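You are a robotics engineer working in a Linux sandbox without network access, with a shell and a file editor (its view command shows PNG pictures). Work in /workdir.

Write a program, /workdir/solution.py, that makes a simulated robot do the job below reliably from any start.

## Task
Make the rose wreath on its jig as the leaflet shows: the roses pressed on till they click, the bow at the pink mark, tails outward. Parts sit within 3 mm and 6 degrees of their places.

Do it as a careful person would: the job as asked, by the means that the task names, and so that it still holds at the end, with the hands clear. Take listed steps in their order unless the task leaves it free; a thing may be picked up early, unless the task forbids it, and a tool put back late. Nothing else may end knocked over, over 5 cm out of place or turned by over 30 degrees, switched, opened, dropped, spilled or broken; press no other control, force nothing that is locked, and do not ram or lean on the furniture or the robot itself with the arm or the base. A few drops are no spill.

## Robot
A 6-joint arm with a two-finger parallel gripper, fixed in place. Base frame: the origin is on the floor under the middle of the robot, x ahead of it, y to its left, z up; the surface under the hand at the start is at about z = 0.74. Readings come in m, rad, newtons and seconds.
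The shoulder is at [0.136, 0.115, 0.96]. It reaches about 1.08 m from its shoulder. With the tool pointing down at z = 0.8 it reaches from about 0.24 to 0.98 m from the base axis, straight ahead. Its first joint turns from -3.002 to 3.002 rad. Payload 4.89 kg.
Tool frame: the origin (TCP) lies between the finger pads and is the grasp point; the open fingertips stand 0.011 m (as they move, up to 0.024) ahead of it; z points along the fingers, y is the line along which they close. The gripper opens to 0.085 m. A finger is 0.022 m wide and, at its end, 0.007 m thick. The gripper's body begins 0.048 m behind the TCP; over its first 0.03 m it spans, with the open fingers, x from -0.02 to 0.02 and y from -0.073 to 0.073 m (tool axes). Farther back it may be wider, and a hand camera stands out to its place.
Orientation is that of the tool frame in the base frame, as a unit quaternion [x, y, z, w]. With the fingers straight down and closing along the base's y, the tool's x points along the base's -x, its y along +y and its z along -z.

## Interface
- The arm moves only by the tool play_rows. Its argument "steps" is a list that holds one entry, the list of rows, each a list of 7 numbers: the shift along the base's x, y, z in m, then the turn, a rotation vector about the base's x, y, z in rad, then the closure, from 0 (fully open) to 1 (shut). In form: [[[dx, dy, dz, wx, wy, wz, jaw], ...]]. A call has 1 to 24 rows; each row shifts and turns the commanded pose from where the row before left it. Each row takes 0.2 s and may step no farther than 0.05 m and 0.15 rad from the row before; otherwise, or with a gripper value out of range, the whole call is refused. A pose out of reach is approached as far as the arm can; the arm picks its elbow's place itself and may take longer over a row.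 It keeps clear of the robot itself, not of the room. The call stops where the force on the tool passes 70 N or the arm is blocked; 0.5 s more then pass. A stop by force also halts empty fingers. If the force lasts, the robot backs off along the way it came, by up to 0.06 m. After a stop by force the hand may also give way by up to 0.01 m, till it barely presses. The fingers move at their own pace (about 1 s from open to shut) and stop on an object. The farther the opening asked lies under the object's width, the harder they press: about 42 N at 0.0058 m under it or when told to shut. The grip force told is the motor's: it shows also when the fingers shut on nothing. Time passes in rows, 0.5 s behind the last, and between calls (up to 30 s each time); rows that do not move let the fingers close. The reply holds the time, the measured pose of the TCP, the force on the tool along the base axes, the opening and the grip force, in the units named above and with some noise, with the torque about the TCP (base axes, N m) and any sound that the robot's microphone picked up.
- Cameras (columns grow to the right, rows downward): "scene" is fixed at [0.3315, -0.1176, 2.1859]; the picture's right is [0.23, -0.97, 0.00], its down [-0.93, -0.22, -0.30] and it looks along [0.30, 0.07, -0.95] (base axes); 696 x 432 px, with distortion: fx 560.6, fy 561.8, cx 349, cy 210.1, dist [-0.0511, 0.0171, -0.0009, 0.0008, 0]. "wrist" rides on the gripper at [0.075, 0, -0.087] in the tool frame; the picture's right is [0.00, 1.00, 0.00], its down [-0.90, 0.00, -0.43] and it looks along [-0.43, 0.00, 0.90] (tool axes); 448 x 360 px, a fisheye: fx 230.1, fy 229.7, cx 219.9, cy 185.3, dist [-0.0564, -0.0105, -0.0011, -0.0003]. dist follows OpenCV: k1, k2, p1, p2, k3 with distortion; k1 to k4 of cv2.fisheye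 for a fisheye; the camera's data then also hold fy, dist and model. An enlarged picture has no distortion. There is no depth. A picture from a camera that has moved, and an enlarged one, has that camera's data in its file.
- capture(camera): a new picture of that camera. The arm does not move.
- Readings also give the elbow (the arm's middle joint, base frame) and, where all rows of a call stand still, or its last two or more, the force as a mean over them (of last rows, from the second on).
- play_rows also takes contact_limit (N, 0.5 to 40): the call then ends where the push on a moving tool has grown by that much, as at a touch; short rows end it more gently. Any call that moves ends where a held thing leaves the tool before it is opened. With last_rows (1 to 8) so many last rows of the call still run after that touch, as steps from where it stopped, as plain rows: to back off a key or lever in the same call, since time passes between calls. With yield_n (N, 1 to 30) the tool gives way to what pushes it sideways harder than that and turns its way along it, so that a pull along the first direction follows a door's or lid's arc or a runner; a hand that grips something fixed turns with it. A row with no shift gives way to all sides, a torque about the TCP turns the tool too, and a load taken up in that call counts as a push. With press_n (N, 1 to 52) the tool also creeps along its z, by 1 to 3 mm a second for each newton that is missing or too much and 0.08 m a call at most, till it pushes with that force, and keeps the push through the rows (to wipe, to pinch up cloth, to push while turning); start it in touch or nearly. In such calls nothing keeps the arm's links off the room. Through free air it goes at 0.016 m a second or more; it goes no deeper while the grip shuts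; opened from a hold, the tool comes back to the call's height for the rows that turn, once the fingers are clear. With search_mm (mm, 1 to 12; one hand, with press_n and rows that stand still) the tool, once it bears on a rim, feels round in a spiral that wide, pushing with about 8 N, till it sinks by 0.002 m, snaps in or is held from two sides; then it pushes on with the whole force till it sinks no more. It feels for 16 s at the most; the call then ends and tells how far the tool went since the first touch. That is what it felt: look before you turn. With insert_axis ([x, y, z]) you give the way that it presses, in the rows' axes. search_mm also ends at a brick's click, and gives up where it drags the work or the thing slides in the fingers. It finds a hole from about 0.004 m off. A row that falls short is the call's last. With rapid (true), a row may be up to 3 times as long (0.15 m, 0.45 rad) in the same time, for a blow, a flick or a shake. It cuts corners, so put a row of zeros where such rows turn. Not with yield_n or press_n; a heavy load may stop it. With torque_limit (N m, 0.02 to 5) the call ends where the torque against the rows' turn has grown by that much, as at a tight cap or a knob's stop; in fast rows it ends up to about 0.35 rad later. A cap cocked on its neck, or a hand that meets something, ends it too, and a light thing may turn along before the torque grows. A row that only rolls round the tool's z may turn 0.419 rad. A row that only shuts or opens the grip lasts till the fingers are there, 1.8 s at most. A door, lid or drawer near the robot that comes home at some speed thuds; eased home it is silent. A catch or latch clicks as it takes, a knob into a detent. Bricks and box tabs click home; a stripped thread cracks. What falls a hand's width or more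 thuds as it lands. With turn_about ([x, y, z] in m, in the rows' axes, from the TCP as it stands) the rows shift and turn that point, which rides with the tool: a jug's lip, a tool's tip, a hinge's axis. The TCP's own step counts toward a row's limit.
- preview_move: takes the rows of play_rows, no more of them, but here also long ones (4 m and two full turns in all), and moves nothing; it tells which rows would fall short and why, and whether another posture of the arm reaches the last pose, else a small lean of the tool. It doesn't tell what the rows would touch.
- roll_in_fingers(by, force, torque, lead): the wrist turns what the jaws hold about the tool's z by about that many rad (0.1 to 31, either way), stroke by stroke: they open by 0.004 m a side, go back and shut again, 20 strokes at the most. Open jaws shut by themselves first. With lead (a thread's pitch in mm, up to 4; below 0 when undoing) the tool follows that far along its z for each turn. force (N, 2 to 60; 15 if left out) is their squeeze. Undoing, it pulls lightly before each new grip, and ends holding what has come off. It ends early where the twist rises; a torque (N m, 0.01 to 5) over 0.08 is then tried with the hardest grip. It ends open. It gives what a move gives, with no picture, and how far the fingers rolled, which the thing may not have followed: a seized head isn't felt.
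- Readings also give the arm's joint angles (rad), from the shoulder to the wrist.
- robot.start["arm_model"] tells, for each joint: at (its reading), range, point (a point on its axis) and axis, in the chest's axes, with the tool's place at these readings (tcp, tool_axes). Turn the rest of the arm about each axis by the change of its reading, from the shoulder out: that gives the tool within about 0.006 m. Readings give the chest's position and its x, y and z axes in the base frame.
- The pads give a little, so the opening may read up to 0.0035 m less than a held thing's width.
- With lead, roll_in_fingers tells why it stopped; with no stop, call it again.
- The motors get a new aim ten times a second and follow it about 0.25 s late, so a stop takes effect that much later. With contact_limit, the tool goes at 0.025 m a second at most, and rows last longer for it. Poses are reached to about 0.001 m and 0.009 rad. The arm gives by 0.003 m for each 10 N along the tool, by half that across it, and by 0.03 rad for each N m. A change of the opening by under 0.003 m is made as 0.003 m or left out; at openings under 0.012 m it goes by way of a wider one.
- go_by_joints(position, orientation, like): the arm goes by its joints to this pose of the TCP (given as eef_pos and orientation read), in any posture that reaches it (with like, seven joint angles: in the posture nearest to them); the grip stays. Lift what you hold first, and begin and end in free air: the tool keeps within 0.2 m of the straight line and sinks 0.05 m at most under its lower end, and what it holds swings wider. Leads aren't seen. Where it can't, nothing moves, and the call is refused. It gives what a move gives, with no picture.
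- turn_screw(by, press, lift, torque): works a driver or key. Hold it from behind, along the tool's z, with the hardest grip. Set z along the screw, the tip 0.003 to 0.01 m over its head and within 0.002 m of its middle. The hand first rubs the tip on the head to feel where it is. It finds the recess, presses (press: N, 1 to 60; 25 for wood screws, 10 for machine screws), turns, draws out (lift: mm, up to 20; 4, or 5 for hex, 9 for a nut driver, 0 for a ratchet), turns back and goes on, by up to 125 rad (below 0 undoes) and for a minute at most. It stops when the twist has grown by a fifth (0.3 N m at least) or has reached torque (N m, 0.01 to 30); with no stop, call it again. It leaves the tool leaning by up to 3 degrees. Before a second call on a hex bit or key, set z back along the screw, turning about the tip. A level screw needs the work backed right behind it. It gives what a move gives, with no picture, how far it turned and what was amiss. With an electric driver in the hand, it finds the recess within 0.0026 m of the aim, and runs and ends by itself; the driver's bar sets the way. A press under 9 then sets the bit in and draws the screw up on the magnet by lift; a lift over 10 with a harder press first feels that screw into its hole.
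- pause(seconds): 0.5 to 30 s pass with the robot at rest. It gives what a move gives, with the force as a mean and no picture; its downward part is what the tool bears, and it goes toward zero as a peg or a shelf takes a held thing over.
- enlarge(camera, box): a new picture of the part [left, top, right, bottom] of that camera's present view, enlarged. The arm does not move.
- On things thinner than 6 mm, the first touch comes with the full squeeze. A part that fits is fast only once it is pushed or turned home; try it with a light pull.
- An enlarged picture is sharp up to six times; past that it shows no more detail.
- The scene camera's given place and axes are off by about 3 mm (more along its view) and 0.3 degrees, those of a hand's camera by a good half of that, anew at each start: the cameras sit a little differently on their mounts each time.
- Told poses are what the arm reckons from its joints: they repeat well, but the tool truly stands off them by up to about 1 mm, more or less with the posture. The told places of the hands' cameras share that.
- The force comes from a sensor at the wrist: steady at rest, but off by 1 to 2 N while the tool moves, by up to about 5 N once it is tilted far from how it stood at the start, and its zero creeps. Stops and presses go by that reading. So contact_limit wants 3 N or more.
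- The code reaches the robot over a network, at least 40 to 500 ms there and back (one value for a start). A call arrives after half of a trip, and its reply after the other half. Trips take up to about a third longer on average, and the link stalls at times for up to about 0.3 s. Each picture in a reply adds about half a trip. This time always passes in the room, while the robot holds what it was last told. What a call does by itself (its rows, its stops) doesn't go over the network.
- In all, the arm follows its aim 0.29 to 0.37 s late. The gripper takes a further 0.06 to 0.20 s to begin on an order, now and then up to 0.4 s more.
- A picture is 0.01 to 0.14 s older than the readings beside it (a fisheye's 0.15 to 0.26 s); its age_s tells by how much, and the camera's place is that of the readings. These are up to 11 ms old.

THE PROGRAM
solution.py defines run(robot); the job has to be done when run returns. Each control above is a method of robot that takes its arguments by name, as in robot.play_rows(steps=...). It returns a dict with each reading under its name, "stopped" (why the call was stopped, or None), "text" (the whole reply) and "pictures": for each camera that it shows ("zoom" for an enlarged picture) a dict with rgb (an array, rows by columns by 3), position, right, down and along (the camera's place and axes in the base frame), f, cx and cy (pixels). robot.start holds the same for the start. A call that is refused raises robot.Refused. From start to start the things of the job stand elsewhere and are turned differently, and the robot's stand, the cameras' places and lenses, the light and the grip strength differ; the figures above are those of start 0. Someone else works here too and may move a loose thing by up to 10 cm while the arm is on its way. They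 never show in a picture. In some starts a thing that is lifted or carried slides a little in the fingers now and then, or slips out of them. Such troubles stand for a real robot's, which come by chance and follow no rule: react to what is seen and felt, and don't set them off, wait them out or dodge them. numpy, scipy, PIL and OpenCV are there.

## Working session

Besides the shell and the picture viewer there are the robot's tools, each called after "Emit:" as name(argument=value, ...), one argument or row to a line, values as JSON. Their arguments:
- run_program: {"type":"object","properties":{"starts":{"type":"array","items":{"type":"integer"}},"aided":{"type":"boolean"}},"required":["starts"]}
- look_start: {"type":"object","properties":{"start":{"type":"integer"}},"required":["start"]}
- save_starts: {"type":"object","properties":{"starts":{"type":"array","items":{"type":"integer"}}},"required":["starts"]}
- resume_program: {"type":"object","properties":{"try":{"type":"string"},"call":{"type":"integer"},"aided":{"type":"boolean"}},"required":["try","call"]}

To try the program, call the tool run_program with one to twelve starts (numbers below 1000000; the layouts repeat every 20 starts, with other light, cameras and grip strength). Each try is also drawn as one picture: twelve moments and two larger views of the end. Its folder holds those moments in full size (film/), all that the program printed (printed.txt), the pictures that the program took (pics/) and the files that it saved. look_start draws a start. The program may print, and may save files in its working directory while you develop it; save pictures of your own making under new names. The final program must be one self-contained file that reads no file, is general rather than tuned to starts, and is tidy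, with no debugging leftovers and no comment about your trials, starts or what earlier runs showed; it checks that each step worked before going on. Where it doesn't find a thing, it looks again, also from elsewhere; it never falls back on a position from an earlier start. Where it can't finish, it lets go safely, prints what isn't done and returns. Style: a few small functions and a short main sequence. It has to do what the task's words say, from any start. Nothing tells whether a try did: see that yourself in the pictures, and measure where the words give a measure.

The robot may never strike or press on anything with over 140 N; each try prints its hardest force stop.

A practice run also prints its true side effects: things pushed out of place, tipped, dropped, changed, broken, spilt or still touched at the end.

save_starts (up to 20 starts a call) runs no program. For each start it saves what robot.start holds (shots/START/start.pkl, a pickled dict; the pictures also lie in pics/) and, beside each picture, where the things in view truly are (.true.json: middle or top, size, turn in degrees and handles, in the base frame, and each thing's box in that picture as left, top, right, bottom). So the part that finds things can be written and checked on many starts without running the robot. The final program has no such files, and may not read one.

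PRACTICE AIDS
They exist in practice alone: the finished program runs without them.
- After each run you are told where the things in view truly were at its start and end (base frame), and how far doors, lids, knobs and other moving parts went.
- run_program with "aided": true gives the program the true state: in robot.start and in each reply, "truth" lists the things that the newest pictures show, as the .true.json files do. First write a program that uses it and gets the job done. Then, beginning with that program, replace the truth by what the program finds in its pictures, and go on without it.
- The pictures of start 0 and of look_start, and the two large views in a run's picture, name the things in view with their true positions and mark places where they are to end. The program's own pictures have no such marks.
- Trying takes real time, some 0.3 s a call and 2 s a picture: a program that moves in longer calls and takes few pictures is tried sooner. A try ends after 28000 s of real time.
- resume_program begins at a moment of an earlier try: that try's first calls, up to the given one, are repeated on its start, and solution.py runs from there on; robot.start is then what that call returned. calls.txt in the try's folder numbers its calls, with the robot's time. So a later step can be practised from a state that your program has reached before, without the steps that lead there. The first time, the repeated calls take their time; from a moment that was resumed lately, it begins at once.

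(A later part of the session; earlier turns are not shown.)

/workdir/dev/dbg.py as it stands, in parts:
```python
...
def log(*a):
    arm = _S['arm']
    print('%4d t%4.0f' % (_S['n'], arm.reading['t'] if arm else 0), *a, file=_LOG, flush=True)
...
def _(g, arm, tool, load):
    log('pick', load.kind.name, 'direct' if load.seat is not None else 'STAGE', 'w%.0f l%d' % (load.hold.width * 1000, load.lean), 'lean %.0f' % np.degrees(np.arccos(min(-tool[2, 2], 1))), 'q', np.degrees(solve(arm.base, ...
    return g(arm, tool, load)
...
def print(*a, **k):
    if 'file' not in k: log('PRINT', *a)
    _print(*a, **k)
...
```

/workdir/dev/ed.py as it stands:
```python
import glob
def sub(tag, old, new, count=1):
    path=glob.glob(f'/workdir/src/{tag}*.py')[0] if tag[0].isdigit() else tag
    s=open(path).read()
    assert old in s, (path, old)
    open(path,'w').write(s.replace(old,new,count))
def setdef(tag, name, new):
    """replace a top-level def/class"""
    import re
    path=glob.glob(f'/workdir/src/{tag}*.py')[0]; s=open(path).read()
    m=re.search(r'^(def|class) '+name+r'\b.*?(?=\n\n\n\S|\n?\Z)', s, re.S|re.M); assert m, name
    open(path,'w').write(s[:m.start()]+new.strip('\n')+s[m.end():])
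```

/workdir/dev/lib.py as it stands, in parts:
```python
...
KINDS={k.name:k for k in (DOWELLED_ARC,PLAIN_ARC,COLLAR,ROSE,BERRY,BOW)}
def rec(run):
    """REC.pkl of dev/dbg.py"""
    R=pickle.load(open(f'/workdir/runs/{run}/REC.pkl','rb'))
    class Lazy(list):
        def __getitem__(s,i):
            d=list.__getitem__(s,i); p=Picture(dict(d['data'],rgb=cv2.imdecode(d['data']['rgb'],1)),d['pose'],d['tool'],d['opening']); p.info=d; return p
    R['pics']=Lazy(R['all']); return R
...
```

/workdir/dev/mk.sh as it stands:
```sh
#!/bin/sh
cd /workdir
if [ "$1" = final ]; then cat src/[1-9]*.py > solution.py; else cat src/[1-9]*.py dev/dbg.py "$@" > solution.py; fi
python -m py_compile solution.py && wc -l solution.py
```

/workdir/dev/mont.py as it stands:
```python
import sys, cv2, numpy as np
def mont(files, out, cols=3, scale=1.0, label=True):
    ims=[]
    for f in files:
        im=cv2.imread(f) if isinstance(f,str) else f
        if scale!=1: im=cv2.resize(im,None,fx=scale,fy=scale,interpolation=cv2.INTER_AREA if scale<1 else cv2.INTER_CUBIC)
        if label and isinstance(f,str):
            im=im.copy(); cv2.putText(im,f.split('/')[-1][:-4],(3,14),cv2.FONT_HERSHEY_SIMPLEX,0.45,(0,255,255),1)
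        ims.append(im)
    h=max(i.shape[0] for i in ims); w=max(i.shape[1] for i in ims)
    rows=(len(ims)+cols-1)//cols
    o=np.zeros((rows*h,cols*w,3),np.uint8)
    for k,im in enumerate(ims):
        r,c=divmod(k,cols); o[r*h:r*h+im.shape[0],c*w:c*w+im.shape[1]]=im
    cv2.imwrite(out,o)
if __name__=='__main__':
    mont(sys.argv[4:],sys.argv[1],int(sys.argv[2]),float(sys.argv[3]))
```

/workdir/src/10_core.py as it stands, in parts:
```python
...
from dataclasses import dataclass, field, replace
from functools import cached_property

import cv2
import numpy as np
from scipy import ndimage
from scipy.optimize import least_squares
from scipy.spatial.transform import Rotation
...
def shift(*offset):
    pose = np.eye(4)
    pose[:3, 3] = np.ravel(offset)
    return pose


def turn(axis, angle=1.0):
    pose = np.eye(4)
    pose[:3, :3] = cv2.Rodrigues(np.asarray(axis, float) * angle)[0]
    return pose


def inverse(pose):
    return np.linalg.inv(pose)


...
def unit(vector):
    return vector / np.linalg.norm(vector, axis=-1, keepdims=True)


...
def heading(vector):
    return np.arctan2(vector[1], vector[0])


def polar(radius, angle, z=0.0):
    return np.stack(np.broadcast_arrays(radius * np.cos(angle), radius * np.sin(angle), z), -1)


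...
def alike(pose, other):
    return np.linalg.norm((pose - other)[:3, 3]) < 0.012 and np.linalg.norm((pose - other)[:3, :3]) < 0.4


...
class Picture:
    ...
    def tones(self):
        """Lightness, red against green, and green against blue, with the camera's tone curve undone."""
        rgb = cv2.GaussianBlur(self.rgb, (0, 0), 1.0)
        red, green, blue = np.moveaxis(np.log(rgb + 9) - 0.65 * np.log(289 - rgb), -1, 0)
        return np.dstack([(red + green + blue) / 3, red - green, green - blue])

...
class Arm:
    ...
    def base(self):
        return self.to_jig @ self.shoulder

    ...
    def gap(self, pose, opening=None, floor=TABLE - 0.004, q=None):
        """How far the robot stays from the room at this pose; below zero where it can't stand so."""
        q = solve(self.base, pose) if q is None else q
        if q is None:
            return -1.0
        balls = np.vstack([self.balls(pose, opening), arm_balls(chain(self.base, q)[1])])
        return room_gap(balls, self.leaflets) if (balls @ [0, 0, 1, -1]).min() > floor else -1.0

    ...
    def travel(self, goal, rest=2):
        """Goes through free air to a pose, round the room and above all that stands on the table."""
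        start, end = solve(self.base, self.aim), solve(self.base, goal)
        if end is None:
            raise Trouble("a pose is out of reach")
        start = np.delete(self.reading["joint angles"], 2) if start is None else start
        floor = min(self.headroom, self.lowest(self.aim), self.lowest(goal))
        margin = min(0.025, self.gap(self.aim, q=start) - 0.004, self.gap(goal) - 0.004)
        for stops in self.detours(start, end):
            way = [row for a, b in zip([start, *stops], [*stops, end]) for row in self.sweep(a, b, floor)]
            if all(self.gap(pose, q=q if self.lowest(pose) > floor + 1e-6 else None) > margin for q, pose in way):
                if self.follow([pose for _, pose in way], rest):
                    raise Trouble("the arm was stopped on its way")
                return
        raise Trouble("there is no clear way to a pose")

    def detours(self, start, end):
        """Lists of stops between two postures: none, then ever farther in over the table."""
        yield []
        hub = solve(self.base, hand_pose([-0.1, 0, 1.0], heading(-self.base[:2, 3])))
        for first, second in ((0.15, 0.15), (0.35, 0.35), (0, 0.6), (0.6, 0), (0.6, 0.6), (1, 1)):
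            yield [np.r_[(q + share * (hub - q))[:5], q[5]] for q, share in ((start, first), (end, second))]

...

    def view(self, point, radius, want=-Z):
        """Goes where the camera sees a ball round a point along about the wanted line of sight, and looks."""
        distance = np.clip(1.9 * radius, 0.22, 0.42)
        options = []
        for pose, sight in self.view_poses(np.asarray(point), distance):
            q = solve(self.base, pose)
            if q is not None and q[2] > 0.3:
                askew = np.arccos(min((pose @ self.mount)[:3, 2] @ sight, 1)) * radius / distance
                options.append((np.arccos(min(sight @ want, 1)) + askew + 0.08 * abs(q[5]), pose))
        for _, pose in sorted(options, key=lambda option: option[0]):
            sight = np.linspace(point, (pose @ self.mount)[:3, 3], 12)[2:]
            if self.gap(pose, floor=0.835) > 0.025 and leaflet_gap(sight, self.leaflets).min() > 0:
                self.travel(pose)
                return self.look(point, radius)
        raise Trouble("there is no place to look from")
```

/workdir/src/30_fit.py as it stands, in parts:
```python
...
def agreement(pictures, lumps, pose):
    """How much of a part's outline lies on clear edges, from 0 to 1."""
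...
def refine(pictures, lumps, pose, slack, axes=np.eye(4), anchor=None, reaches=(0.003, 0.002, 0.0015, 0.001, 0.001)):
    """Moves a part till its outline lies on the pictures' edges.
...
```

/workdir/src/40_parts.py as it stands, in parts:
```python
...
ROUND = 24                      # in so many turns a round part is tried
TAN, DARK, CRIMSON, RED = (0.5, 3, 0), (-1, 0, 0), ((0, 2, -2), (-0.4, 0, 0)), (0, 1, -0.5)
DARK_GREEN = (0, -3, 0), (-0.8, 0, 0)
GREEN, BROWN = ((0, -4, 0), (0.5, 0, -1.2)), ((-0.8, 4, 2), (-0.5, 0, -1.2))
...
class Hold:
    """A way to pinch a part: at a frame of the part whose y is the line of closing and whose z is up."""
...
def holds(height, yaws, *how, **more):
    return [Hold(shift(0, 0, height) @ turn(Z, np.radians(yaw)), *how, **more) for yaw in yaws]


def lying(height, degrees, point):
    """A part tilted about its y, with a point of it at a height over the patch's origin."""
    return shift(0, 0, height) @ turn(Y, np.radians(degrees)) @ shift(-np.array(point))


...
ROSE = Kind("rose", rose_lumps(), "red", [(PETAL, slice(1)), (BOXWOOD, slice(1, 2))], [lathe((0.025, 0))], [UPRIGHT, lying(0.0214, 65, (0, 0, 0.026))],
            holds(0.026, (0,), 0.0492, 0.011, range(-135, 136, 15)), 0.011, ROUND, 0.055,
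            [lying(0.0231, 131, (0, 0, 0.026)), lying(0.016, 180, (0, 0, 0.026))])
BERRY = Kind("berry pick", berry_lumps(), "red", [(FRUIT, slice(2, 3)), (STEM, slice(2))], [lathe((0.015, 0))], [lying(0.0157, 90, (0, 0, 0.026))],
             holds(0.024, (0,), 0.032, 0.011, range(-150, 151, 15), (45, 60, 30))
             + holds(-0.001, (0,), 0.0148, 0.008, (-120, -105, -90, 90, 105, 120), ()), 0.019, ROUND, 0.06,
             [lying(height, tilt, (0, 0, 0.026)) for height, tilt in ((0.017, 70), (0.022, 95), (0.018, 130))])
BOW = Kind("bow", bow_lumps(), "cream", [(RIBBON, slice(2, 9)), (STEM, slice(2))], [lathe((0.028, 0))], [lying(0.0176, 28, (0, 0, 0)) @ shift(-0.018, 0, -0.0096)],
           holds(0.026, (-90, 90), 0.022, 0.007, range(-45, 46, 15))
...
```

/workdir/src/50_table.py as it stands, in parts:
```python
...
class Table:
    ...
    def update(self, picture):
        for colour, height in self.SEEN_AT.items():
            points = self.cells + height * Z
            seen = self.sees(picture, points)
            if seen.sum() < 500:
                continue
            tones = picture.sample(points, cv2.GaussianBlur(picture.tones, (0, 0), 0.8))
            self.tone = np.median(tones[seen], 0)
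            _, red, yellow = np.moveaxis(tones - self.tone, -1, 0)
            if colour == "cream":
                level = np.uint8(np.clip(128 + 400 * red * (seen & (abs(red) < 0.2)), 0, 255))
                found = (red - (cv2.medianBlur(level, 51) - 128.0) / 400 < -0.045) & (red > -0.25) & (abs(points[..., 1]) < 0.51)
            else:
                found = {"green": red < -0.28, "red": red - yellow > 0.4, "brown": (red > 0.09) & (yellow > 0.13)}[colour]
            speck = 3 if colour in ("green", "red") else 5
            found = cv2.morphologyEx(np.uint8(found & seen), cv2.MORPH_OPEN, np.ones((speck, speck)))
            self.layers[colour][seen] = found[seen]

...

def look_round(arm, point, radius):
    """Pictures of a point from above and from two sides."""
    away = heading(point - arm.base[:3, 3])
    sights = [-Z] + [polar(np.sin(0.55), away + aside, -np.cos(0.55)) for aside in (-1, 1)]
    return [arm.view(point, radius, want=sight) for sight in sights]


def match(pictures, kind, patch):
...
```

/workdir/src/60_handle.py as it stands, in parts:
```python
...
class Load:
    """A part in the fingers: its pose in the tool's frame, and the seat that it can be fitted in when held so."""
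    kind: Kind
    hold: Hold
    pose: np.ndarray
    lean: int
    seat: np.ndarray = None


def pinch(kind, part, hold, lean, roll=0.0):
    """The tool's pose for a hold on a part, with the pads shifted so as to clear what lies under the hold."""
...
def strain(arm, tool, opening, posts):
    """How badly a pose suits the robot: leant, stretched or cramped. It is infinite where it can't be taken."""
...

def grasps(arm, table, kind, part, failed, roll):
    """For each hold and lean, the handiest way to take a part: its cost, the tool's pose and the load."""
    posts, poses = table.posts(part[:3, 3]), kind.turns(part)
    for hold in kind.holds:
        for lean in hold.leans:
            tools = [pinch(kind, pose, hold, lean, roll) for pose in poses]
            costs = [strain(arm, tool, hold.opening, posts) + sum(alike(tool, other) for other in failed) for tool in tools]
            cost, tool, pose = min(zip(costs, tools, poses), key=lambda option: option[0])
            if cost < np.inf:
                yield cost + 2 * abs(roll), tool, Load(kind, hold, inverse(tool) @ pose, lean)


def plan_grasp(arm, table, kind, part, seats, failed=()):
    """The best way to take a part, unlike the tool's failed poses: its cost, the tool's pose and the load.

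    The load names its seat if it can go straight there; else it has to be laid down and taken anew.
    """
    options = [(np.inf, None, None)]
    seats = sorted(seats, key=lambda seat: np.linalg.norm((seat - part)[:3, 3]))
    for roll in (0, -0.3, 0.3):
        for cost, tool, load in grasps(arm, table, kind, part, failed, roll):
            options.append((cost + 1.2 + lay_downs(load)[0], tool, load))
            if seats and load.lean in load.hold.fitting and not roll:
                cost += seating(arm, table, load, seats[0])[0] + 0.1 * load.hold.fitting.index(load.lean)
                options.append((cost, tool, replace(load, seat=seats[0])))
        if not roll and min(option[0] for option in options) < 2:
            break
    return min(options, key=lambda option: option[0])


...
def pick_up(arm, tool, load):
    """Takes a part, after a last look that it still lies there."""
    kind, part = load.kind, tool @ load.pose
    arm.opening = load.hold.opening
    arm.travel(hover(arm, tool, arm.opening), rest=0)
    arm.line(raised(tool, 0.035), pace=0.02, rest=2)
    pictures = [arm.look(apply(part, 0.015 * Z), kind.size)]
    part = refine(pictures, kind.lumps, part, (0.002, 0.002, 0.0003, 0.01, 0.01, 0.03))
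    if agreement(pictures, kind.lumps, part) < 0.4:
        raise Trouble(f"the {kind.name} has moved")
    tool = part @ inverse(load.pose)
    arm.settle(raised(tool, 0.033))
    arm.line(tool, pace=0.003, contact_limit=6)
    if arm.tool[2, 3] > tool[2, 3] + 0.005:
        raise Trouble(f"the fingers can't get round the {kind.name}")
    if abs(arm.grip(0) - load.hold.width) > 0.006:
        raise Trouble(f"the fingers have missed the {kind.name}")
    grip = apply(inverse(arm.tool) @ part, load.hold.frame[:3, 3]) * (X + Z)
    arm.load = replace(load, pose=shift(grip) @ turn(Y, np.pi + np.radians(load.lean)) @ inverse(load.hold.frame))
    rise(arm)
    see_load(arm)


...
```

View /tmp/a.png

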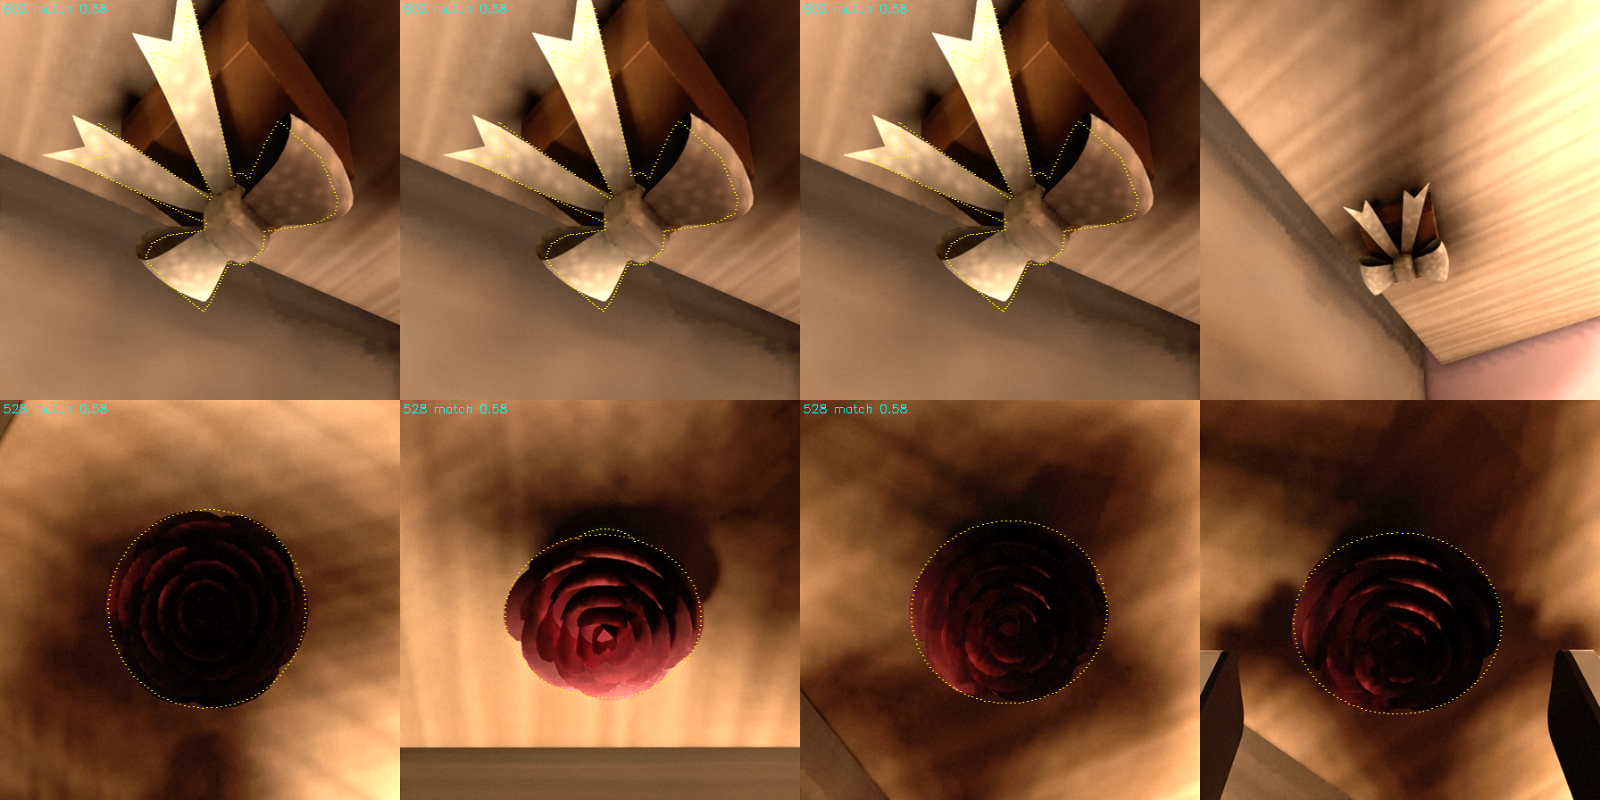

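```bash
cd /workdir && cat dev/t18.py; cat > /tmp/v.py <<'E'
exec(open('/workdir/dev/lib.py').read())
def tones3(self):
    rgb = cv2.GaussianBlur(self.rgb, (0, 0), 1.0)
    red, green, blue = np.moveaxis(np.log(rgb + 9) - 0.65 * np.log(289 - rgb), -1, 0)
    return np.dstack([(np.log(rgb+OFF)-0.65*np.log(289-rgb)).mean(-1), red - green, green - blue])
res={}
for run in ('015_start101','015_start108','015_start109','015_start111','015_start114','011_start5'):
    R=rec(run)
    for f in R['fits']:
        if f['what'] not in('match','load','seat'): continue
        K=KINDS[f['kind']]; out=[]
        for OFF in (9,3,1.5):
            pics=[R['pics'][i] for i in f['pics']]
            for p in pics: p.__dict__['tones']=tones3(p)
            out.append(agreement(pics,K.lumps,f['P']))
        res.setdefault((f['kind'],f['what']),[]).append(out)
for k,v in sorted(res.items()):
    v=np.array(v); v=v[np.argsort(v[:,0])]
    if k[1]=='match' and k[0]=='rose': print(k,' '.join('%.2f/%.2f/%.2f'%tuple(a) for a in v[7:20]))
    print(k,len(v),'mean',v.mean(0).round(2),'low',' '.join('%.2f/%.2f/%.2f'%tuple(a) for a in v[:4]))
E
python /tmp/v.py
```

```text
exec(open('/workdir/dev/lib.py').read())
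import time
class Rb: pass
def world(run):
    R=rec(run); s=int(run.split('start')[1])%20
    rb=Rb(); rb.start=pickle.load(open(f'/workdir/shots/{s}/start.pkl','rb'))
    arm=Arm(rb); arm.to_jig=R['to_jig']; arm.leaflets=R['leaflets']; arm.shoulder=inverse(arm.to_jig)@R['base']
    T=Table(arm.leaflets)
    for k,v in R['maps'][0].items(): T.layers[k]=np.unpackbits(v)[:T.layers[k].size].reshape(T.layers[k].shape)
    return R,arm,T
if __name__=='__main__':
  for run in sys.argv[1:]:
    R,arm,T=world(run); out=[]; t0=time.time()
    for f in R['fits']:
        if f['what']=='match' and f['fit']>0.6:
            k=KINDS[f['kind']]; T.remove(k,f['P'])
            cost,tool,load=plan_grasp(arm,T,k,f['P'],[s for kk,s in leaflet_steps() if kk is k][0])
            out.append('%s INF'%k.name if load is None else '%s %s%.1f w%.0f l%d'%(k.name[:4],'D' if load.seat is not None else 'S',cost,load.hold.width*1000,load.lean))
    print(run,'%.0fs'%(time.time()-t0),'; '.join(out))
('berry pick', 'load') 24 mean [0.86 0.87 0.87] low 0.72/0.72/0.72 0.76/0.75/0.75 0.76/0.77/0.78 0.78/0.78/0.78
('berry pick', 'match') 27 mean [0.81 0.82 0.82] low 0.61/0.63/0.65 0.71/0.74/0.75 0.73/0.73/0.74 0.74/0.74/0.74
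('berry pick', 'seat') 9 mean [0.67 0.67 0.68] low 0.63/0.64/0.64 0.64/0.65/0.65 0.65/0.66/0.66 0.65/0.65/0.66
('bow', 'load') 10 mean [0.79 0.8  0.8 ] low 0.42/0.44/0.45 0.69/0.71/0.71 0.69/0.70/0.70 0.75/0.77/0.78
('bow', 'match') 7 mean [0.84 0.85 0.85] low 0.58/0.60/0.61 0.82/0.84/0.85 0.83/0.84/0.84 0.83/0.84/0.84
('bow', 'seat') 4 mean [0.72 0.73 0.74] low 0.69/0.71/0.71 0.72/0.74/0.74 0.72/0.75/0.76 0.73/0.74/0.74
('dowelled arc', 'load') 25 mean [0.94 0.96 0.96] low 0.44/0.47/0.48 0.92/0.97/0.98 0.93/0.97/0.98 0.94/0.98/0.99
('dowelled arc', 'match') 25 mean [0.8 0.8 0.8] low 0.47/0.49/0.49 0.48/0.48/0.49 0.49/0.50/0.51 0.50/0.52/0.52
('dowelled arc', 'seat') 12 mean [0.81 0.82 0.82] low 0.76/0.77/0.77 0.77/0.79/0.79 0.78/0.79/0.79 0.79/0.80/0.80
('leaf collar', 'load') 55 mean [0.99 0.99 0.99] low 0.91/0.91/0.91 0.94/0.94/0.94 0.94/0.94/0.94 0.95/0.95/0.95
('leaf collar', 'match') 35 mean [0.96 0.97 0.97] low 0.83/0.85/0.85 0.83/0.85/0.86 0.92/0.94/0.96 0.92/0.94/0.95
('leaf collar', 'seat') 24 mean [0.62 0.64 0.65] low 0.51/0.52/0.53 0.56/0.57/0.57 0.57/0.59/0.60 0.57/0.59/0.59
('plain arc', 'load') 24 mean [0.9  0.91 0.91] low 0.86/0.87/0.87 0.87/0.88/0.88 0.87/0.87/0.88 0.87/0.88/0.88
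('plain arc', 'match') 12 mean [0.97 0.97 0.97] low 0.94/0.94/0.94 0.96/0.96/0.96 0.96/0.96/0.96 0.96/0.96/0.96
('plain arc', 'seat') 12 mean [0.62 0.63 0.63] low 0.54/0.55/0.55 0.55/0.56/0.57 0.58/0.59/0.60 0.59/0.60/0.61
('rose', 'load') 49 mean [0.93 0.95 0.95] low 0.61/0.62/0.63 0.72/0.86/0.91 0.73/0.81/0.86 0.74/0.75/0.75
('rose', 'match') 0.34/0.35/0.36 0.58/0.61/0.63 0.59/0.61/0.62 0.61/0.63/0.65 0.76/0.76/0.77 0.76/0.77/0.78 0.79/0.80/0.80 0.81/0.81/0.82 0.82/0.83/0.83 0.87/0.87/0.88 0.88/0.88/0.88 0.90/0.90/0.91 0.91/0.91/0.91
('rose', 'match') 37 mean [0.75 0.75 0.76] low 0.32/0.33/0.34 0.33/0.33/0.34 0.33/0.34/0.35 0.33/0.35/0.35
('rose', 'seat') 23 mean [0.72 0.72 0.72] low 0.64/0.64/0.64 0.64/0.64/0.64 0.65/0.65/0.65 0.67/0.67/0.67
```

```bash
cd /workdir && cat > /tmp/v.py <<'E'
exec(open('/workdir/dev/lib.py').read())
res={}
opts=[CRIMSON,(*CRIMSON,(-0.5,0,-1.5)),((0,2,-2),(-0.7,0,-1.5)),((0,2,-2),(-0.7,0,0),(-0.7,0,-2))]
for run in ('015_start101','015_start108','015_start109','015_start111','015_start114','011_start5'):
    R=rec(run)
    for f in R['fits']:
        if f['what'] not in('match','load','seat') or f['kind']!='rose': continue
        out=[]; pics=[R['pics'][i] for i in f['pics']]
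        for c in opts:
            L=[replace(ROSE.lumps[0],contrasts=c),ROSE.lumps[1]]
            P=refine(pics,L,f['P'],(0.002,0.002,0.002,0.02,0.02,0.05))
            out.append((agreement(pics,L,P),1000*np.linalg.norm((P-f['P'])[:3,3])))
        res.setdefault(f['what'],[]).append(out)
        if f['what']=='match' and 0.5<f['fit']<0.7:
            p=[R['pics'][f['pics'][2]+1]]; print('last look',[round(agreement(p,[replace(ROSE.lumps[0],contrasts=c),ROSE.lumps[1]],f['P']),2) for c in opts])
for k,v in sorted(res.items()):
    v=np.array(v); v=v[np.argsort(v[:,0,0])]
    print(k,len(v),'mean',v[...,0].mean(0).round(2),'shift',v[...,1].mean(0).round(2),'low',' '.join('/'.join('%.2f'%x for x in a) for a in v[:(12 if k=='match' else 4),:,0]))
E
python /tmp/v.py
```

```text
last look [np.float64(0.37), np.float64(0.52), np.float64(0.56), np.float64(0.61)]
last look [np.float64(0.36), np.float64(0.54), np.float64(0.59), np.float64(0.65)]
last look [np.float64(0.41), np.float64(0.55), np.float64(0.6), np.float64(0.64)]
load 49 mean [0.93 0.96 0.97 0.97] shift [0.46 0.51 0.58 0.59] low 0.61/0.62/0.62/0.64 0.72/0.75/0.75/0.77 0.73/0.94/0.96/0.97 0.75/0.92/0.94/0.95
match 37 mean [0.75 0.76 0.77 0.77] shift [0.15 0.17 0.18 0.18] low 0.32/0.33/0.33/0.34 0.32/0.33/0.34/0.35 0.33/0.34/0.35/0.36 0.33/0.33/0.34/0.34 0.33/0.34/0.34/0.35 0.33/0.34/0.35/0.36 0.34/0.35/0.35/0.36 0.34/0.35/0.35/0.35 0.58/0.69/0.72/0.75 0.59/0.69/0.71/0.74 0.61/0.71/0.73/0.75 0.75/0.78/0.79/0.80
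seat 23 mean [0.72 0.72 0.72 0.74] shift [0.17 0.17 0.15 0.16] low 0.64/0.64/0.64/0.64 0.64/0.64/0.64/0.65 0.65/0.65/0.65/0.65 0.67/0.67/0.67/0.67
```

```bash
cd /workdir && cat > /tmp/e.py <<'E'
exec(open('/workdir/dev/ed.py').read())
sub('40',"TAN, DARK, CRIMSON, RED = (0.5, 3, 0), (-1, 0, 0), ((0, 2, -2), (-0.4, 0, 0)), (0, 1, -0.5)\n","TAN, DARK, RED = (0.5, 3, 0), (-1, 0, 0), (0, 1, -0.5)\nCRIMSON = (0, 2, -2), (-0.7, 0, 0), (-0.7, 0, -2)\n")
sub('40','''             + holds(-0.001, (0,), 0.0148, 0.008, (-120, -105, -90, 90, 105, 120), ()), 0.019, ROUND, 0.06,''',
'''             + holds(-0.001, (0,), 0.0148, 0.008, (-120, -105, -90, 90, 105, 120), ())
             + [Hold(shift(0, 0, 0.0105) @ turn(X, side * np.pi / 2), 0.059, 0.011, (0,), ()) for side in (-1, 1)],
             0.019, ROUND, 0.06,''')
# map
sub('50','''            _, red, yellow = np.moveaxis(tones - self.tone, -1, 0)
''','''            _, red, yellow = np.moveaxis(tones - self.tone, -1, 0)
            least = np.where(tones[..., 0] < -1, -0.15, 0.4)    # in deep shade a rose is all but black
''')
sub('50','''"red": red - yellow > 0.4,''','''"red": red - yellow > least,''')
# views
sub('10','''    def view(self, point, radius, want=-Z):
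        """Goes where the camera sees a ball round a point along about the wanted line of sight, and looks."""''',
'''    def view(self, point, radius, want=-Z, unlike=()):
        """Looks at a ball round a point along about the wanted line of sight, and not as in the given pictures."""''')
sub('10','''                options.append((np.arccos(min(sight @ want, 1)) + askew + 0.08 * abs(q[5]), pose))''',
'''                same = sum(max(1 - np.linalg.norm(sight - unit(point - other.eye)) / 0.45, 0) for other in unlike)
                options.append((np.arccos(min(sight @ want, 1)) + askew + 2 * same + 0.08 * abs(q[5]), pose))''')
setdef('50','look_round','''def look_round(arm, point, radius):
    """Pictures of a point from above and from two sides."""
    away, pictures = heading(point - arm.base[:3, 3]), []
    for sight in [-Z] + [polar(np.sin(0.55), away + aside, -np.cos(0.55)) for aside in (-1, 1)]:
        pictures.append(arm.view(point, radius, sight, pictures))
    return pictures
''')
sub('10','''        margin = min(0.025, self.gap(self.aim, q=start) - 0.004, self.gap(goal) - 0.004)
        for stops in self.detours(start, end):
''','''        ample = min(0.025, self.gap(self.aim, q=start) - 0.004, self.gap(goal) - 0.004)
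        for margin, stops in product((ample, min(ample, 0.002)), self.detours(start, end)):
''')
sub('10',"from functools import cached_property\n","from functools import cached_property\nfrom itertools import product\n")
sub('10',"from scipy import ndimage\n","")
# openings
sub('60','''    lean: int
    seat''','''    lean: int
    opening: float              # that of the jaws as they go round it
    seat''')
sub('60','def grasps(arm, table, kind, part, failed, roll):','def grasps(arm, table, kind, part, failed, roll, play):')
sub('60','''    for hold in kind.holds:
        for lean in hold.leans:
            tools = [pinch(kind, pose, hold, lean, roll) for pose in poses]
            costs = [strain(arm, tool, hold.opening, posts) + sum(alike(tool, other) for other in failed) for tool in tools]
''','''    for hold in kind.holds:
        opening = min(hold.width + play, hold.opening)
        for lean in hold.leans:
            tools = [pinch(kind, pose, hold, lean, roll) for pose in poses]
            costs = [strain(arm, tool, opening, posts) + sum(alike(tool, other) for other in failed) for tool in tools]
''')
sub('60','''                yield cost + 2 * abs(roll), tool, Load(kind, hold, inverse(tool) @ pose, lean)''',
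'''                cost += 2 * abs(roll) + 20 * (hold.opening - opening)
                yield cost, tool, Load(kind, hold, inverse(tool) @ pose, lean, opening)''')
sub('60','''    for roll in (0, -0.3, 0.3):
        for cost, tool, load in grasps(arm, table, kind, part, failed, roll):''','''    for roll, play, enough in ((0, 0.018, 0.7), (0, 0.009, 2), (-0.3, 0.009, 0), (0.3, 0.009, 0)):
        for cost, tool, load in grasps(arm, table, kind, part, failed, roll, play):''')
sub('60',"        if not roll and min(option[0] for option in options) < 2:","        if min(option[0] for option in options) < enough:")
sub('60',"arm.opening = load.hold.opening\n    arm.travel","arm.opening = load.opening\n    arm.travel")
sub('40',"0.011, ROUND, 0.055,\n            [lying(0.0231, 131, (0, 0, 0.026)), lying(0.016, 180, (0, 0, 0.026))])","0.011, ROUND, 0.055,\n            [lying(0.0231, 131, (0, 0, 0.026)), lying(0.016, 180, (0, 0, 0.026))], sure=0.5)")
sub('dev/dbg.py',"'w%.0f l%d' % (load.hold.width * 1000, load.lean)","'w%.0f o%.0f l%d' % (load.hold.width * 1000, load.opening * 1000, load.lean)")
sub('dev/t18.py',"w%.0f l%d'%(k.name[:4],'D' if load.seat is not None else 'S',cost,load.hold.width*1000,load.lean)","w%.0f/%.0f l%d'%(k.name[:4],'D' if load.seat is not None else 'S',cost,load.hold.width*1000,load.opening*1000,load.lean)")
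sub('dev/t18.py',"if f['what']=='match' and f['fit']>0.6:","if f['what']=='match' and f['fit']>0.7 and f['n']<600+200*(run!='015_start108'):")
E
python /tmp/e.py; grep -n ndimage src/*.py; python dev/t18.py 015_start108 015_start109 015_start111 015_start101
```

```text
015_start108 4s dowe D0.8 w39/57 l0; dowe D2.1 w39/57 l0; plai D0.3 w39/57 l0; plai D0.6 w39/57 l0; leaf S1.3 w21/39 l24; leaf D0.1 w21/39 l0; leaf D0.1 w21/39 l0; leaf D0.1 w21/39 l0; leaf D0.2 w21/39 l0; rose D0.2 w49/67 l0; rose D0.1 w49/67 l0; rose S1.4 w49/67 l30; rose D0.1 w49/67 l0; rose D0.1 w49/67 l0; berr D0.9 w32/50 l45; berr S1.4 w59/77 l0; berr S1.4 w59/77 l0
015_start109 3s dowe S3.1 w39/48 l-30; dowe D0.4 w39/57 l0; dowe S1.7 w39/48 l-45; plai D0.3 w39/57 l0; plai D0.6 w39/48 l0; leaf D0.0 w21/39 l0; leaf D0.0 w21/39 l0; leaf S1.3 w21/39 l24; leaf D0.1 w21/39 l0; leaf S1.3 w21/39 l12; leaf D0.1 w21/39 l0; leaf D0.0 w21/39 l0; rose S1.3 w49/67 l15; rose D0.1 w49/67 l0; rose D0.1 w49/67 l0; rose D0.1 w49/67 l0
015_start111 3s dowe D0.3 w39/57 l0; dowe S1.9 w39/48 l30; plai D0.3 w39/57 l0; plai D0.4 w39/57 l0; leaf D0.1 w21/39 l0; leaf D0.1 w21/39 l0; leaf S1.3 w21/39 l24; leaf D0.1 w21/39 l0; leaf D0.1 w21/39 l0; rose D0.1 w49/67 l0; rose S1.4 w49/67 l45; rose D0.2 w49/67 l0; rose D0.1 w49/67 l0; rose D0.1 w49/67 l0; rose D0.1 w49/67 l0; berr D0.7 w32/50 l45; berr D1.3 w32/50 l60; bow S3.3 w72/81 l30; bow D0.9 w22/40 l0
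015_start101 3s dowe D0.4 w39/57 l0; dowe D0.3 w39/57 l0; plai D0.3 w39/57 l0; plai D0.5 w39/57 l0; leaf D0.5 w21/39 l0; leaf D0.0 w21/39 l0; leaf D0.1 w21/39 l0; leaf D0.1 w21/39 l0; rose D0.1 w49/67 l0; rose D0.1 w49/67 l0; rose D0.1 w49/67 l0; rose D0.1 w49/67 l0; berr S1.3 w15/33 l90; berr S1.5 w59/77 l0; berr D0.6 w32/50 l45; bow D0.3 w22/40 l0
```

```bash
cd /workdir; dev/mk.sh
```

```text
1573 solution.py
```

Emit:
run_program(
  starts=[128,109,112,113,115,116],
  aided=true,
)

```text
start 128: the program ran to its end; ended at 1725 s after 734 calls; force stops 0; side effects: none; picture: runs/016_start128/film.png
truly, at the start (base frame, m): dowelled boxwood arc middle [0.657, 0.284, 0.763], turned -93.0 degrees; plain boxwood arc middle [0.574, -0.027, 0.751], turned -131.0 degrees; dowelled boxwood arc middle [0.515, -0.461, 0.763], turned 92.0 degrees; plain boxwood arc middle [0.493, -0.227, 0.751], turned 40.0 degrees; leaf collar middle [0.773, 0.048, 0.746], turned -154.0 degrees; leaf collar middle [0.526, 0.142, 0.746], turned 47.0 degrees; leaf collar middle [0.747, -0.349, 0.746], turned -41.0 degrees; leaf collar middle [0.9, -0.503, 0.746], turned 16.0 degrees; berry pick middle [0.892, 0.028, 0.756], turned 153.0 degrees; berry pick middle [0.849, 0.33, 0.756], turned -89.0 degrees; bow pick middle [0.723, -0.53, 0.773], turned -119.0 degrees; rose head middle [0.844, 0.157, 0.761], turned 129.0 degrees; rose head middle [1.04, 0.235, 0.761], turned 20.0 degrees; rose head middle [0.607, -0.609, 0.761], turned 8.0 degrees; rose head middle [0.711, -0.628, 0.761], turned 82.0 degrees
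truly, at the end (base frame, m): dowelled boxwood arc middle [0.759, -0.076, 0.775], turned 90.0 degrees; plain boxwood arc middle [0.833, -0.15, 0.763], turned 0.0 degrees; dowelled boxwood arc middle [0.759, -0.224, 0.775], turned -90.0 degrees; plain boxwood arc middle [0.686, -0.15, 0.763], turned 180.0 degrees; leaf collar middle [0.822, -0.092, 0.78], turned -89.0 degrees; leaf collar middle [0.693, -0.089, 0.78], turned -162.0 degrees; leaf collar middle [0.826, -0.214, 0.78], turned -18.0 degrees; leaf collar middle [0.697, -0.216, 0.78], turned -90.0 degrees; berry pick middle [0.759, -0.061, 0.784], turned 58.0 degrees; berry pick middle [0.759, -0.239, 0.784], turned 180.0 degrees; bow pick middle [0.651, -0.149, 0.779], turned -90.0 degrees; rose head middle [0.822, -0.087, 0.807], turned 161.0 degrees; rose head middle [0.697, -0.087, 0.807], turned 126.0 degrees; rose head middle [0.822, -0.213, 0.807], turned 40.0 degrees; rose head middle [0.697, -0.213, 0.807], turned 22.0 degrees; leaflet middle [1.024, -0.15, 0.873], turned -90.0 degrees
Trying again: the berry pick has moved.
The wreath is made.

start 109: the program ran to its end; ended at 1659 s after 707 calls; force stops 0; side effects: none; picture: runs/016_start109/film.png
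truly, at the start (base frame, m): dowelled boxwood arc middle [0.554, 0.441, 0.763], turned -96.0 degrees; plain boxwood arc middle [0.503, 0.22, 0.751], turned -61.0 degrees; dowelled boxwood arc middle [0.649, -0.058, 0.763], turned -6.0 degrees; plain boxwood arc middle [0.746, -0.062, 0.751], turned 0.0 degrees; leaf collar middle [0.841, 0.408, 0.746], turned -100.0 degrees; leaf collar middle [0.766, 0.532, 0.746], turned -6.0 degrees; leaf collar middle [0.981, -0.077, 0.746], turned 151.0 degrees; leaf collar middle [0.856, -0.136, 0.746], turned 63.0 degrees; berry pick middle [0.954, 0.481, 0.756], turned 22.0 degrees; berry pick middle [0.556, 0.641, 0.756], turned -2.0 degrees; bow pick middle [0.606, -0.225, 0.753], turned 14.0 degrees; rose head middle [0.719, 0.654, 0.761], turned -62.0 degrees; rose head middle [0.747, 0.397, 0.761], turned 78.0 degrees; rose head middle [0.989, -0.239, 0.761], turned 178.0 degrees; rose head middle [0.515, -0.007, 0.761], turned 173.0 degrees
truly, at the end (base frame, m): dowelled boxwood arc middle [0.759, 0.274, 0.775], turned 90.0 degrees; plain boxwood arc middle [0.685, 0.2, 0.763], turned 180.0 degrees; dowelled boxwood arc middle [0.759, 0.126, 0.775], turned -90.0 degrees; plain boxwood arc middle [0.833, 0.2, 0.763], turned 0.0 degrees; leaf collar middle [0.701, 0.261, 0.78], turned -18.0 degrees; leaf collar middle [0.826, 0.261, 0.78], turned -18.0 degrees; leaf collar middle [0.701, 0.136, 0.78], turned -18.0 degrees; leaf collar middle [0.824, 0.141, 0.78], turned 56.0 degrees; berry pick middle [0.759, 0.289, 0.784], turned -31.0 degrees; berry pick middle [0.759, 0.112, 0.784], turned 180.0 degrees; bow pick middle [0.651, 0.2, 0.779], turned -90.0 degrees; rose head middle [0.697, 0.262, 0.807],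 turned 25.0 degrees; rose head middle [0.822, 0.263, 0.807], turned 83.0 degrees; rose head middle [0.697, 0.138, 0.807], turned 96.0 degrees; rose head middle [0.822, 0.137, 0.807], turned 160.0 degrees; leaflet middle [1.027, 0.217, 0.873], turned -91.0 degrees
The wreath is made.

start 112: the program ran to its end; ended at 1392 s after 754 calls; force stops 0; side effects: none; picture: runs/016_start112/film.png
truly, at the start (base frame, m): dowelled boxwood arc middle [0.533, 0.053, 0.763], turned -123.0 degrees; plain boxwood arc middle [0.72, 0.191, 0.751], turned -20.0 degrees; dowelled boxwood arc middle [0.522, -0.273, 0.763], turned -133.0 degrees; plain boxwood arc middle [0.746, -0.362, 0.751], turned 0.0 degrees; leaf collar middle [0.845, 0.065, 0.746], turned -87.0 degrees; leaf collar middle [0.484, 0.191, 0.746], turned -178.0 degrees; leaf collar middle [0.86, -0.245, 0.746], turned 63.0 degrees; leaf collar middle [0.636, -0.435, 0.746], turned 92.0 degrees; berry pick middle [0.831, 0.251, 0.756], turned 143.0 degrees; berry pick middle [0.941, 0.133, 0.756], turned 14.0 degrees; bow pick middle [0.752, -0.537, 0.753], turned -120.0 degrees; rose head middle [0.668, 0.369, 0.761], turned 78.0 degrees; rose head middle [0.962, 0.363, 0.761], turned -128.0 degrees; rose head middle [0.635, -0.559, 0.761], turned 79.0 degrees; rose head middle [0.531, -0.506, 0.761], turned 101.0 degrees
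truly, at the end (base frame, m): dowelled boxwood arc middle [0.759, -0.026, 0.775], turned 90.0 degrees; plain boxwood arc middle [0.685, -0.1, 0.763], turned -180.0 degrees; dowelled boxwood arc middle [0.759, -0.174, 0.775], turned -90.0 degrees; plain boxwood arc middle [0.832, -0.1, 0.763], turned 0.0 degrees; leaf collar middle [0.825, -0.039, 0.78], turned -18.0 degrees; leaf collar middle [0.697, -0.041, 0.78], turned -90.0 degrees; leaf collar middle [0.824, -0.159, 0.78], turned 54.0 degrees; leaf collar middle [0.699, -0.159, 0.78], turned 53.0 degrees; berry pick middle [0.759, -0.011, 0.784], turned -15.0 degrees; berry pick middle [0.759, -0.188, 0.784], turned -144.0 degrees; bow pick middle [0.651, -0.1, 0.779], turned -90.0 degrees; rose head middle [0.822, -0.037, 0.807], turned 54.0 degrees; rose head middle [0.697, -0.037, 0.807], turned -39.0 degrees; rose head middle [0.822, -0.162, 0.807], turned -76.0 degrees; rose head middle [0.697, -0.162, 0.807], turned 35.0 degrees; leaflet middle [1.03, -0.11, 0.873], turned -89.0 degrees
Trying again: the rose has slipped out.
Trying again: the berry pick has slipped out.
The wreath is made.

start 113: the program ran to its end; ended at 1289 s after 697 calls; force stops 0; side effects: none; picture: runs/016_start113/film.png
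truly, at the start (base frame, m): dowelled boxwood arc middle [0.5, 0.13, 0.763], turned 4.0 degrees; plain boxwood arc middle [0.8, 0.164, 0.751], turned 4.0 degrees; dowelled boxwood arc middle [0.614, -0.298, 0.763], turned 52.0 degrees; plain boxwood arc middle [0.634, -0.076, 0.751], turned 164.0 degrees; leaf collar middle [0.917, 0.088, 0.746], turned -87.0 degrees; leaf collar middle [0.994, 0.234, 0.746], turned 171.0 degrees; leaf collar middle [0.918, -0.305, 0.746], turned -40.0 degrees; leaf collar middle [0.799, -0.301, 0.746], turned 96.0 degrees; berry pick middle [0.895, 0.05, 0.756], turned -88.0 degrees; berry pick middle [0.63, 0.394, 0.756], turned 30.0 degrees; bow pick middle [0.944, -0.561, 0.773], turned -66.0 degrees; rose head middle [0.778, 0.326, 0.761], turned 127.0 degrees; rose head middle [0.653, 0.077, 0.761], turned 73.0 degrees; rose head middle [0.804, -0.394, 0.761], turned 6.0 degrees; rose head middle [0.705, -0.455, 0.761], turned 79.0 degrees
truly, at the end (base frame, m): dowelled boxwood arc middle [0.81, -0.027, 0.775], turned 90.0 degrees; plain boxwood arc middle [0.884, -0.1, 0.763], turned 0.0 degrees; dowelled boxwood arc middle [0.809, -0.173, 0.775], turned -90.0 degrees; plain boxwood arc middle [0.736, -0.1, 0.763], turned 180.0 degrees; leaf collar middle [0.872, -0.042, 0.78], turned -90.0 degrees; leaf collar middle [0.748, -0.042, 0.78], turned -90.0 degrees; leaf collar middle [0.876, -0.164, 0.78], turned -18.0 degrees; leaf collar middle [0.751, -0.163, 0.78], turned -20.0 degrees; berry pick middle [0.809, -0.188, 0.784], turned 167.0 degrees; berry pick middle [0.809, -0.013, 0.784], turned -17.0 degrees; bow pick middle [0.944, -0.561, 0.773], turned -66.0 degrees; rose head middle [0.747, -0.038, 0.807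], turned -127.0 degrees; rose head middle [0.872, -0.038, 0.807], turned 110.0 degrees; rose head middle [0.747, -0.162, 0.807], turned -70.0 degrees; rose head middle [0.872, -0.162, 0.807], turned 88.0 degrees; bow block middle [0.962, -0.553, 0.754], turned -66.0 degrees
Trying again: there is no place to look from.
Trying again: the bow is out of reach.
Trying again: the bow is out of reach.
Trying again: the bow is out of reach.
Trying again: the bow is out of reach.
Trying again: the bow is out of reach.
Trying again: the bow is out of reach.
Trying again: the bow is out of reach.
Trying again: the bow is out of reach.
Trying again: the bow is out of reach.
Trying again: the bow is out of reach.
Trying again: the bow is out of reach.
Stopped: the bow can't be put in its place. Not fitted: bow.

start 115: the program ran to its end; ended at 1528 s after 796 calls; force stops 0; side effects: none; picture: runs/016_start115/film.png
truly, at the start (base frame, m): dowelled boxwood arc middle [0.45, -0.26, 0.763], turned 16.0 degrees; plain boxwood arc middle [0.756, -0.225, 0.751], turned -17.0 degrees; dowelled boxwood arc middle [0.388, -0.446, 0.763], turned 51.0 degrees; plain boxwood arc middle [0.415, -0.643, 0.751], turned -46.0 degrees; leaf collar middle [0.794, -0.378, 0.746], turned -142.0 degrees; leaf collar middle [0.872, -0.299, 0.746], turned 51.0 degrees; leaf collar middle [0.497, -0.754, 0.746], turned -134.0 degrees; leaf collar middle [0.568, -0.902, 0.746], turned 32.0 degrees; berry pick middle [0.878, -0.02, 0.756], turned -43.0 degrees; berry pick middle [1.028, -0.361, 0.756], turned 172.0 degrees; bow pick middle [0.224, -0.57, 0.753], turned 87.0 degrees; rose head middle [0.612, -0.023, 0.761], turned 19.0 degrees; rose head middle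 [0.752, -0.036, 0.761], turned -41.0 degrees; rose head middle [0.316, -0.772, 0.761], turned -88.0 degrees; rose head middle [0.274, -0.342, 0.761], turned 8.0 degrees
truly, at the end (base frame, m): dowelled boxwood arc middle [0.66, -0.414, 0.775], turned 45.0 degrees; plain boxwood arc middle [0.556, -0.414, 0.763], turned 135.0 degrees; dowelled boxwood arc middle [0.556, -0.518, 0.775], turned -135.0 degrees; plain boxwood arc middle [0.66, -0.518, 0.763], turned -45.0 degrees; leaf collar middle [0.605, -0.552, 0.78], turned 152.0 degrees; leaf collar middle [0.692, -0.464, 0.78], turned 152.0 degrees; leaf collar middle [0.516, -0.464, 0.78], turned 153.0 degrees; leaf collar middle [0.609, -0.374, 0.78], turned 80.0 degrees; berry pick middle [0.546, -0.528, 0.784], turned 132.0 degrees; berry pick middle [0.67, -0.403, 0.784], turned -25.0 degrees; bow pick middle [0.531, -0.389, 0.779], turned -135.0 degrees; rose head middle [0.608, -0.378, 0.807], turned 112.0 degrees; rose head middle [0.696, -0.466, 0.807], turned -32.0 degrees; rose head middle [0.608, -0.554, 0.807], turned -87.0 degrees; rose head middle [0.52, -0.466, 0.807], turned -46.0 degrees; leaflet middle [0.797, -0.654, 0.873], turned -136.0 degrees
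Trying again: there is no clear way to a pose.
Trying again: the rose has slipped out.
Trying again: the fingers can't get round the rose.
The wreath is made.

start 116: the program ran to its end; ended at 1840 s after 787 calls; force stops 0; side effects: none; picture: runs/016_start116/film.png
truly, at the start (base frame, m): dowelled boxwood arc middle [0.501, -0.019, 0.763], turned 179.0 degrees; plain boxwood arc middle [0.685, 0.164, 0.751], turned -13.0 degrees; dowelled boxwood arc middle [0.552, -0.263, 0.763], turned -100.0 degrees; plain boxwood arc middle [0.737, -0.391, 0.751], turned 7.0 degrees; leaf collar middle [0.831, 0.14, 0.746], turned -76.0 degrees; leaf collar middle [0.443, 0.187, 0.746], turned 163.0 degrees; leaf collar middle [0.857, -0.294, 0.746], turned -36.0 degrees; leaf collar middle [0.918, -0.449, 0.746], turned 76.0 degrees; berry pick middle [0.952, 0.349, 0.756], turned -77.0 degrees; berry pick middle [0.81, 0.082, 0.756], turned 66.0 degrees; bow pick middle [0.905, -0.561, 0.773], turned -76.0 degrees; rose head middle [0.671, 0.322, 0.761], turned 13.0 degrees; rose head middle [0.93, 0.186, 0.761], turned 53.0 degrees; rose head middle [0.531, -0.529, 0.761], turned 173.0 degrees; rose head middle [0.776, -0.588, 0.761], turned -23.0 degrees
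truly, at the end (base frame, m): dowelled boxwood arc middle [0.76, -0.026, 0.775], turned 90.0 degrees; plain boxwood arc middle [0.686, -0.1, 0.763], turned 180.0 degrees; dowelled boxwood arc middle [0.759, -0.174, 0.775], turned -90.0 degrees; plain boxwood arc middle [0.833, -0.1, 0.763], turned 0.0 degrees; leaf collar middle [0.826, -0.039, 0.78], turned -18.0 degrees; leaf collar middle [0.698, -0.041, 0.78], turned -91.0 degrees; leaf collar middle [0.825, -0.163, 0.78], turned -18.0 degrees; leaf collar middle [0.7, -0.163, 0.78], turned -18.0 degrees; berry pick middle [0.759, -0.188, 0.784], turned -150.0 degrees; berry pick middle [0.761, -0.011, 0.784], turned -16.0 degrees; bow pick middle [0.652, -0.099, 0.779], turned -90.0 degrees; rose head middle [0.698, -0.037, 0.807], turned 114.0 degrees; rose head middle [0.823, -0.038, 0.807], turned 82.0 degrees; rose head middle [0.822, -0.162, 0.807], turned 141.0 degrees; rose head middle [0.697, -0.163, 0.807], turned -94.0 degrees; leaflet middle [1.024, -0.1, 0.873], turned -90.0 degrees
Trying again: the rose has moved.
Trying again: the rose has slipped out.
The wreath is made.
```

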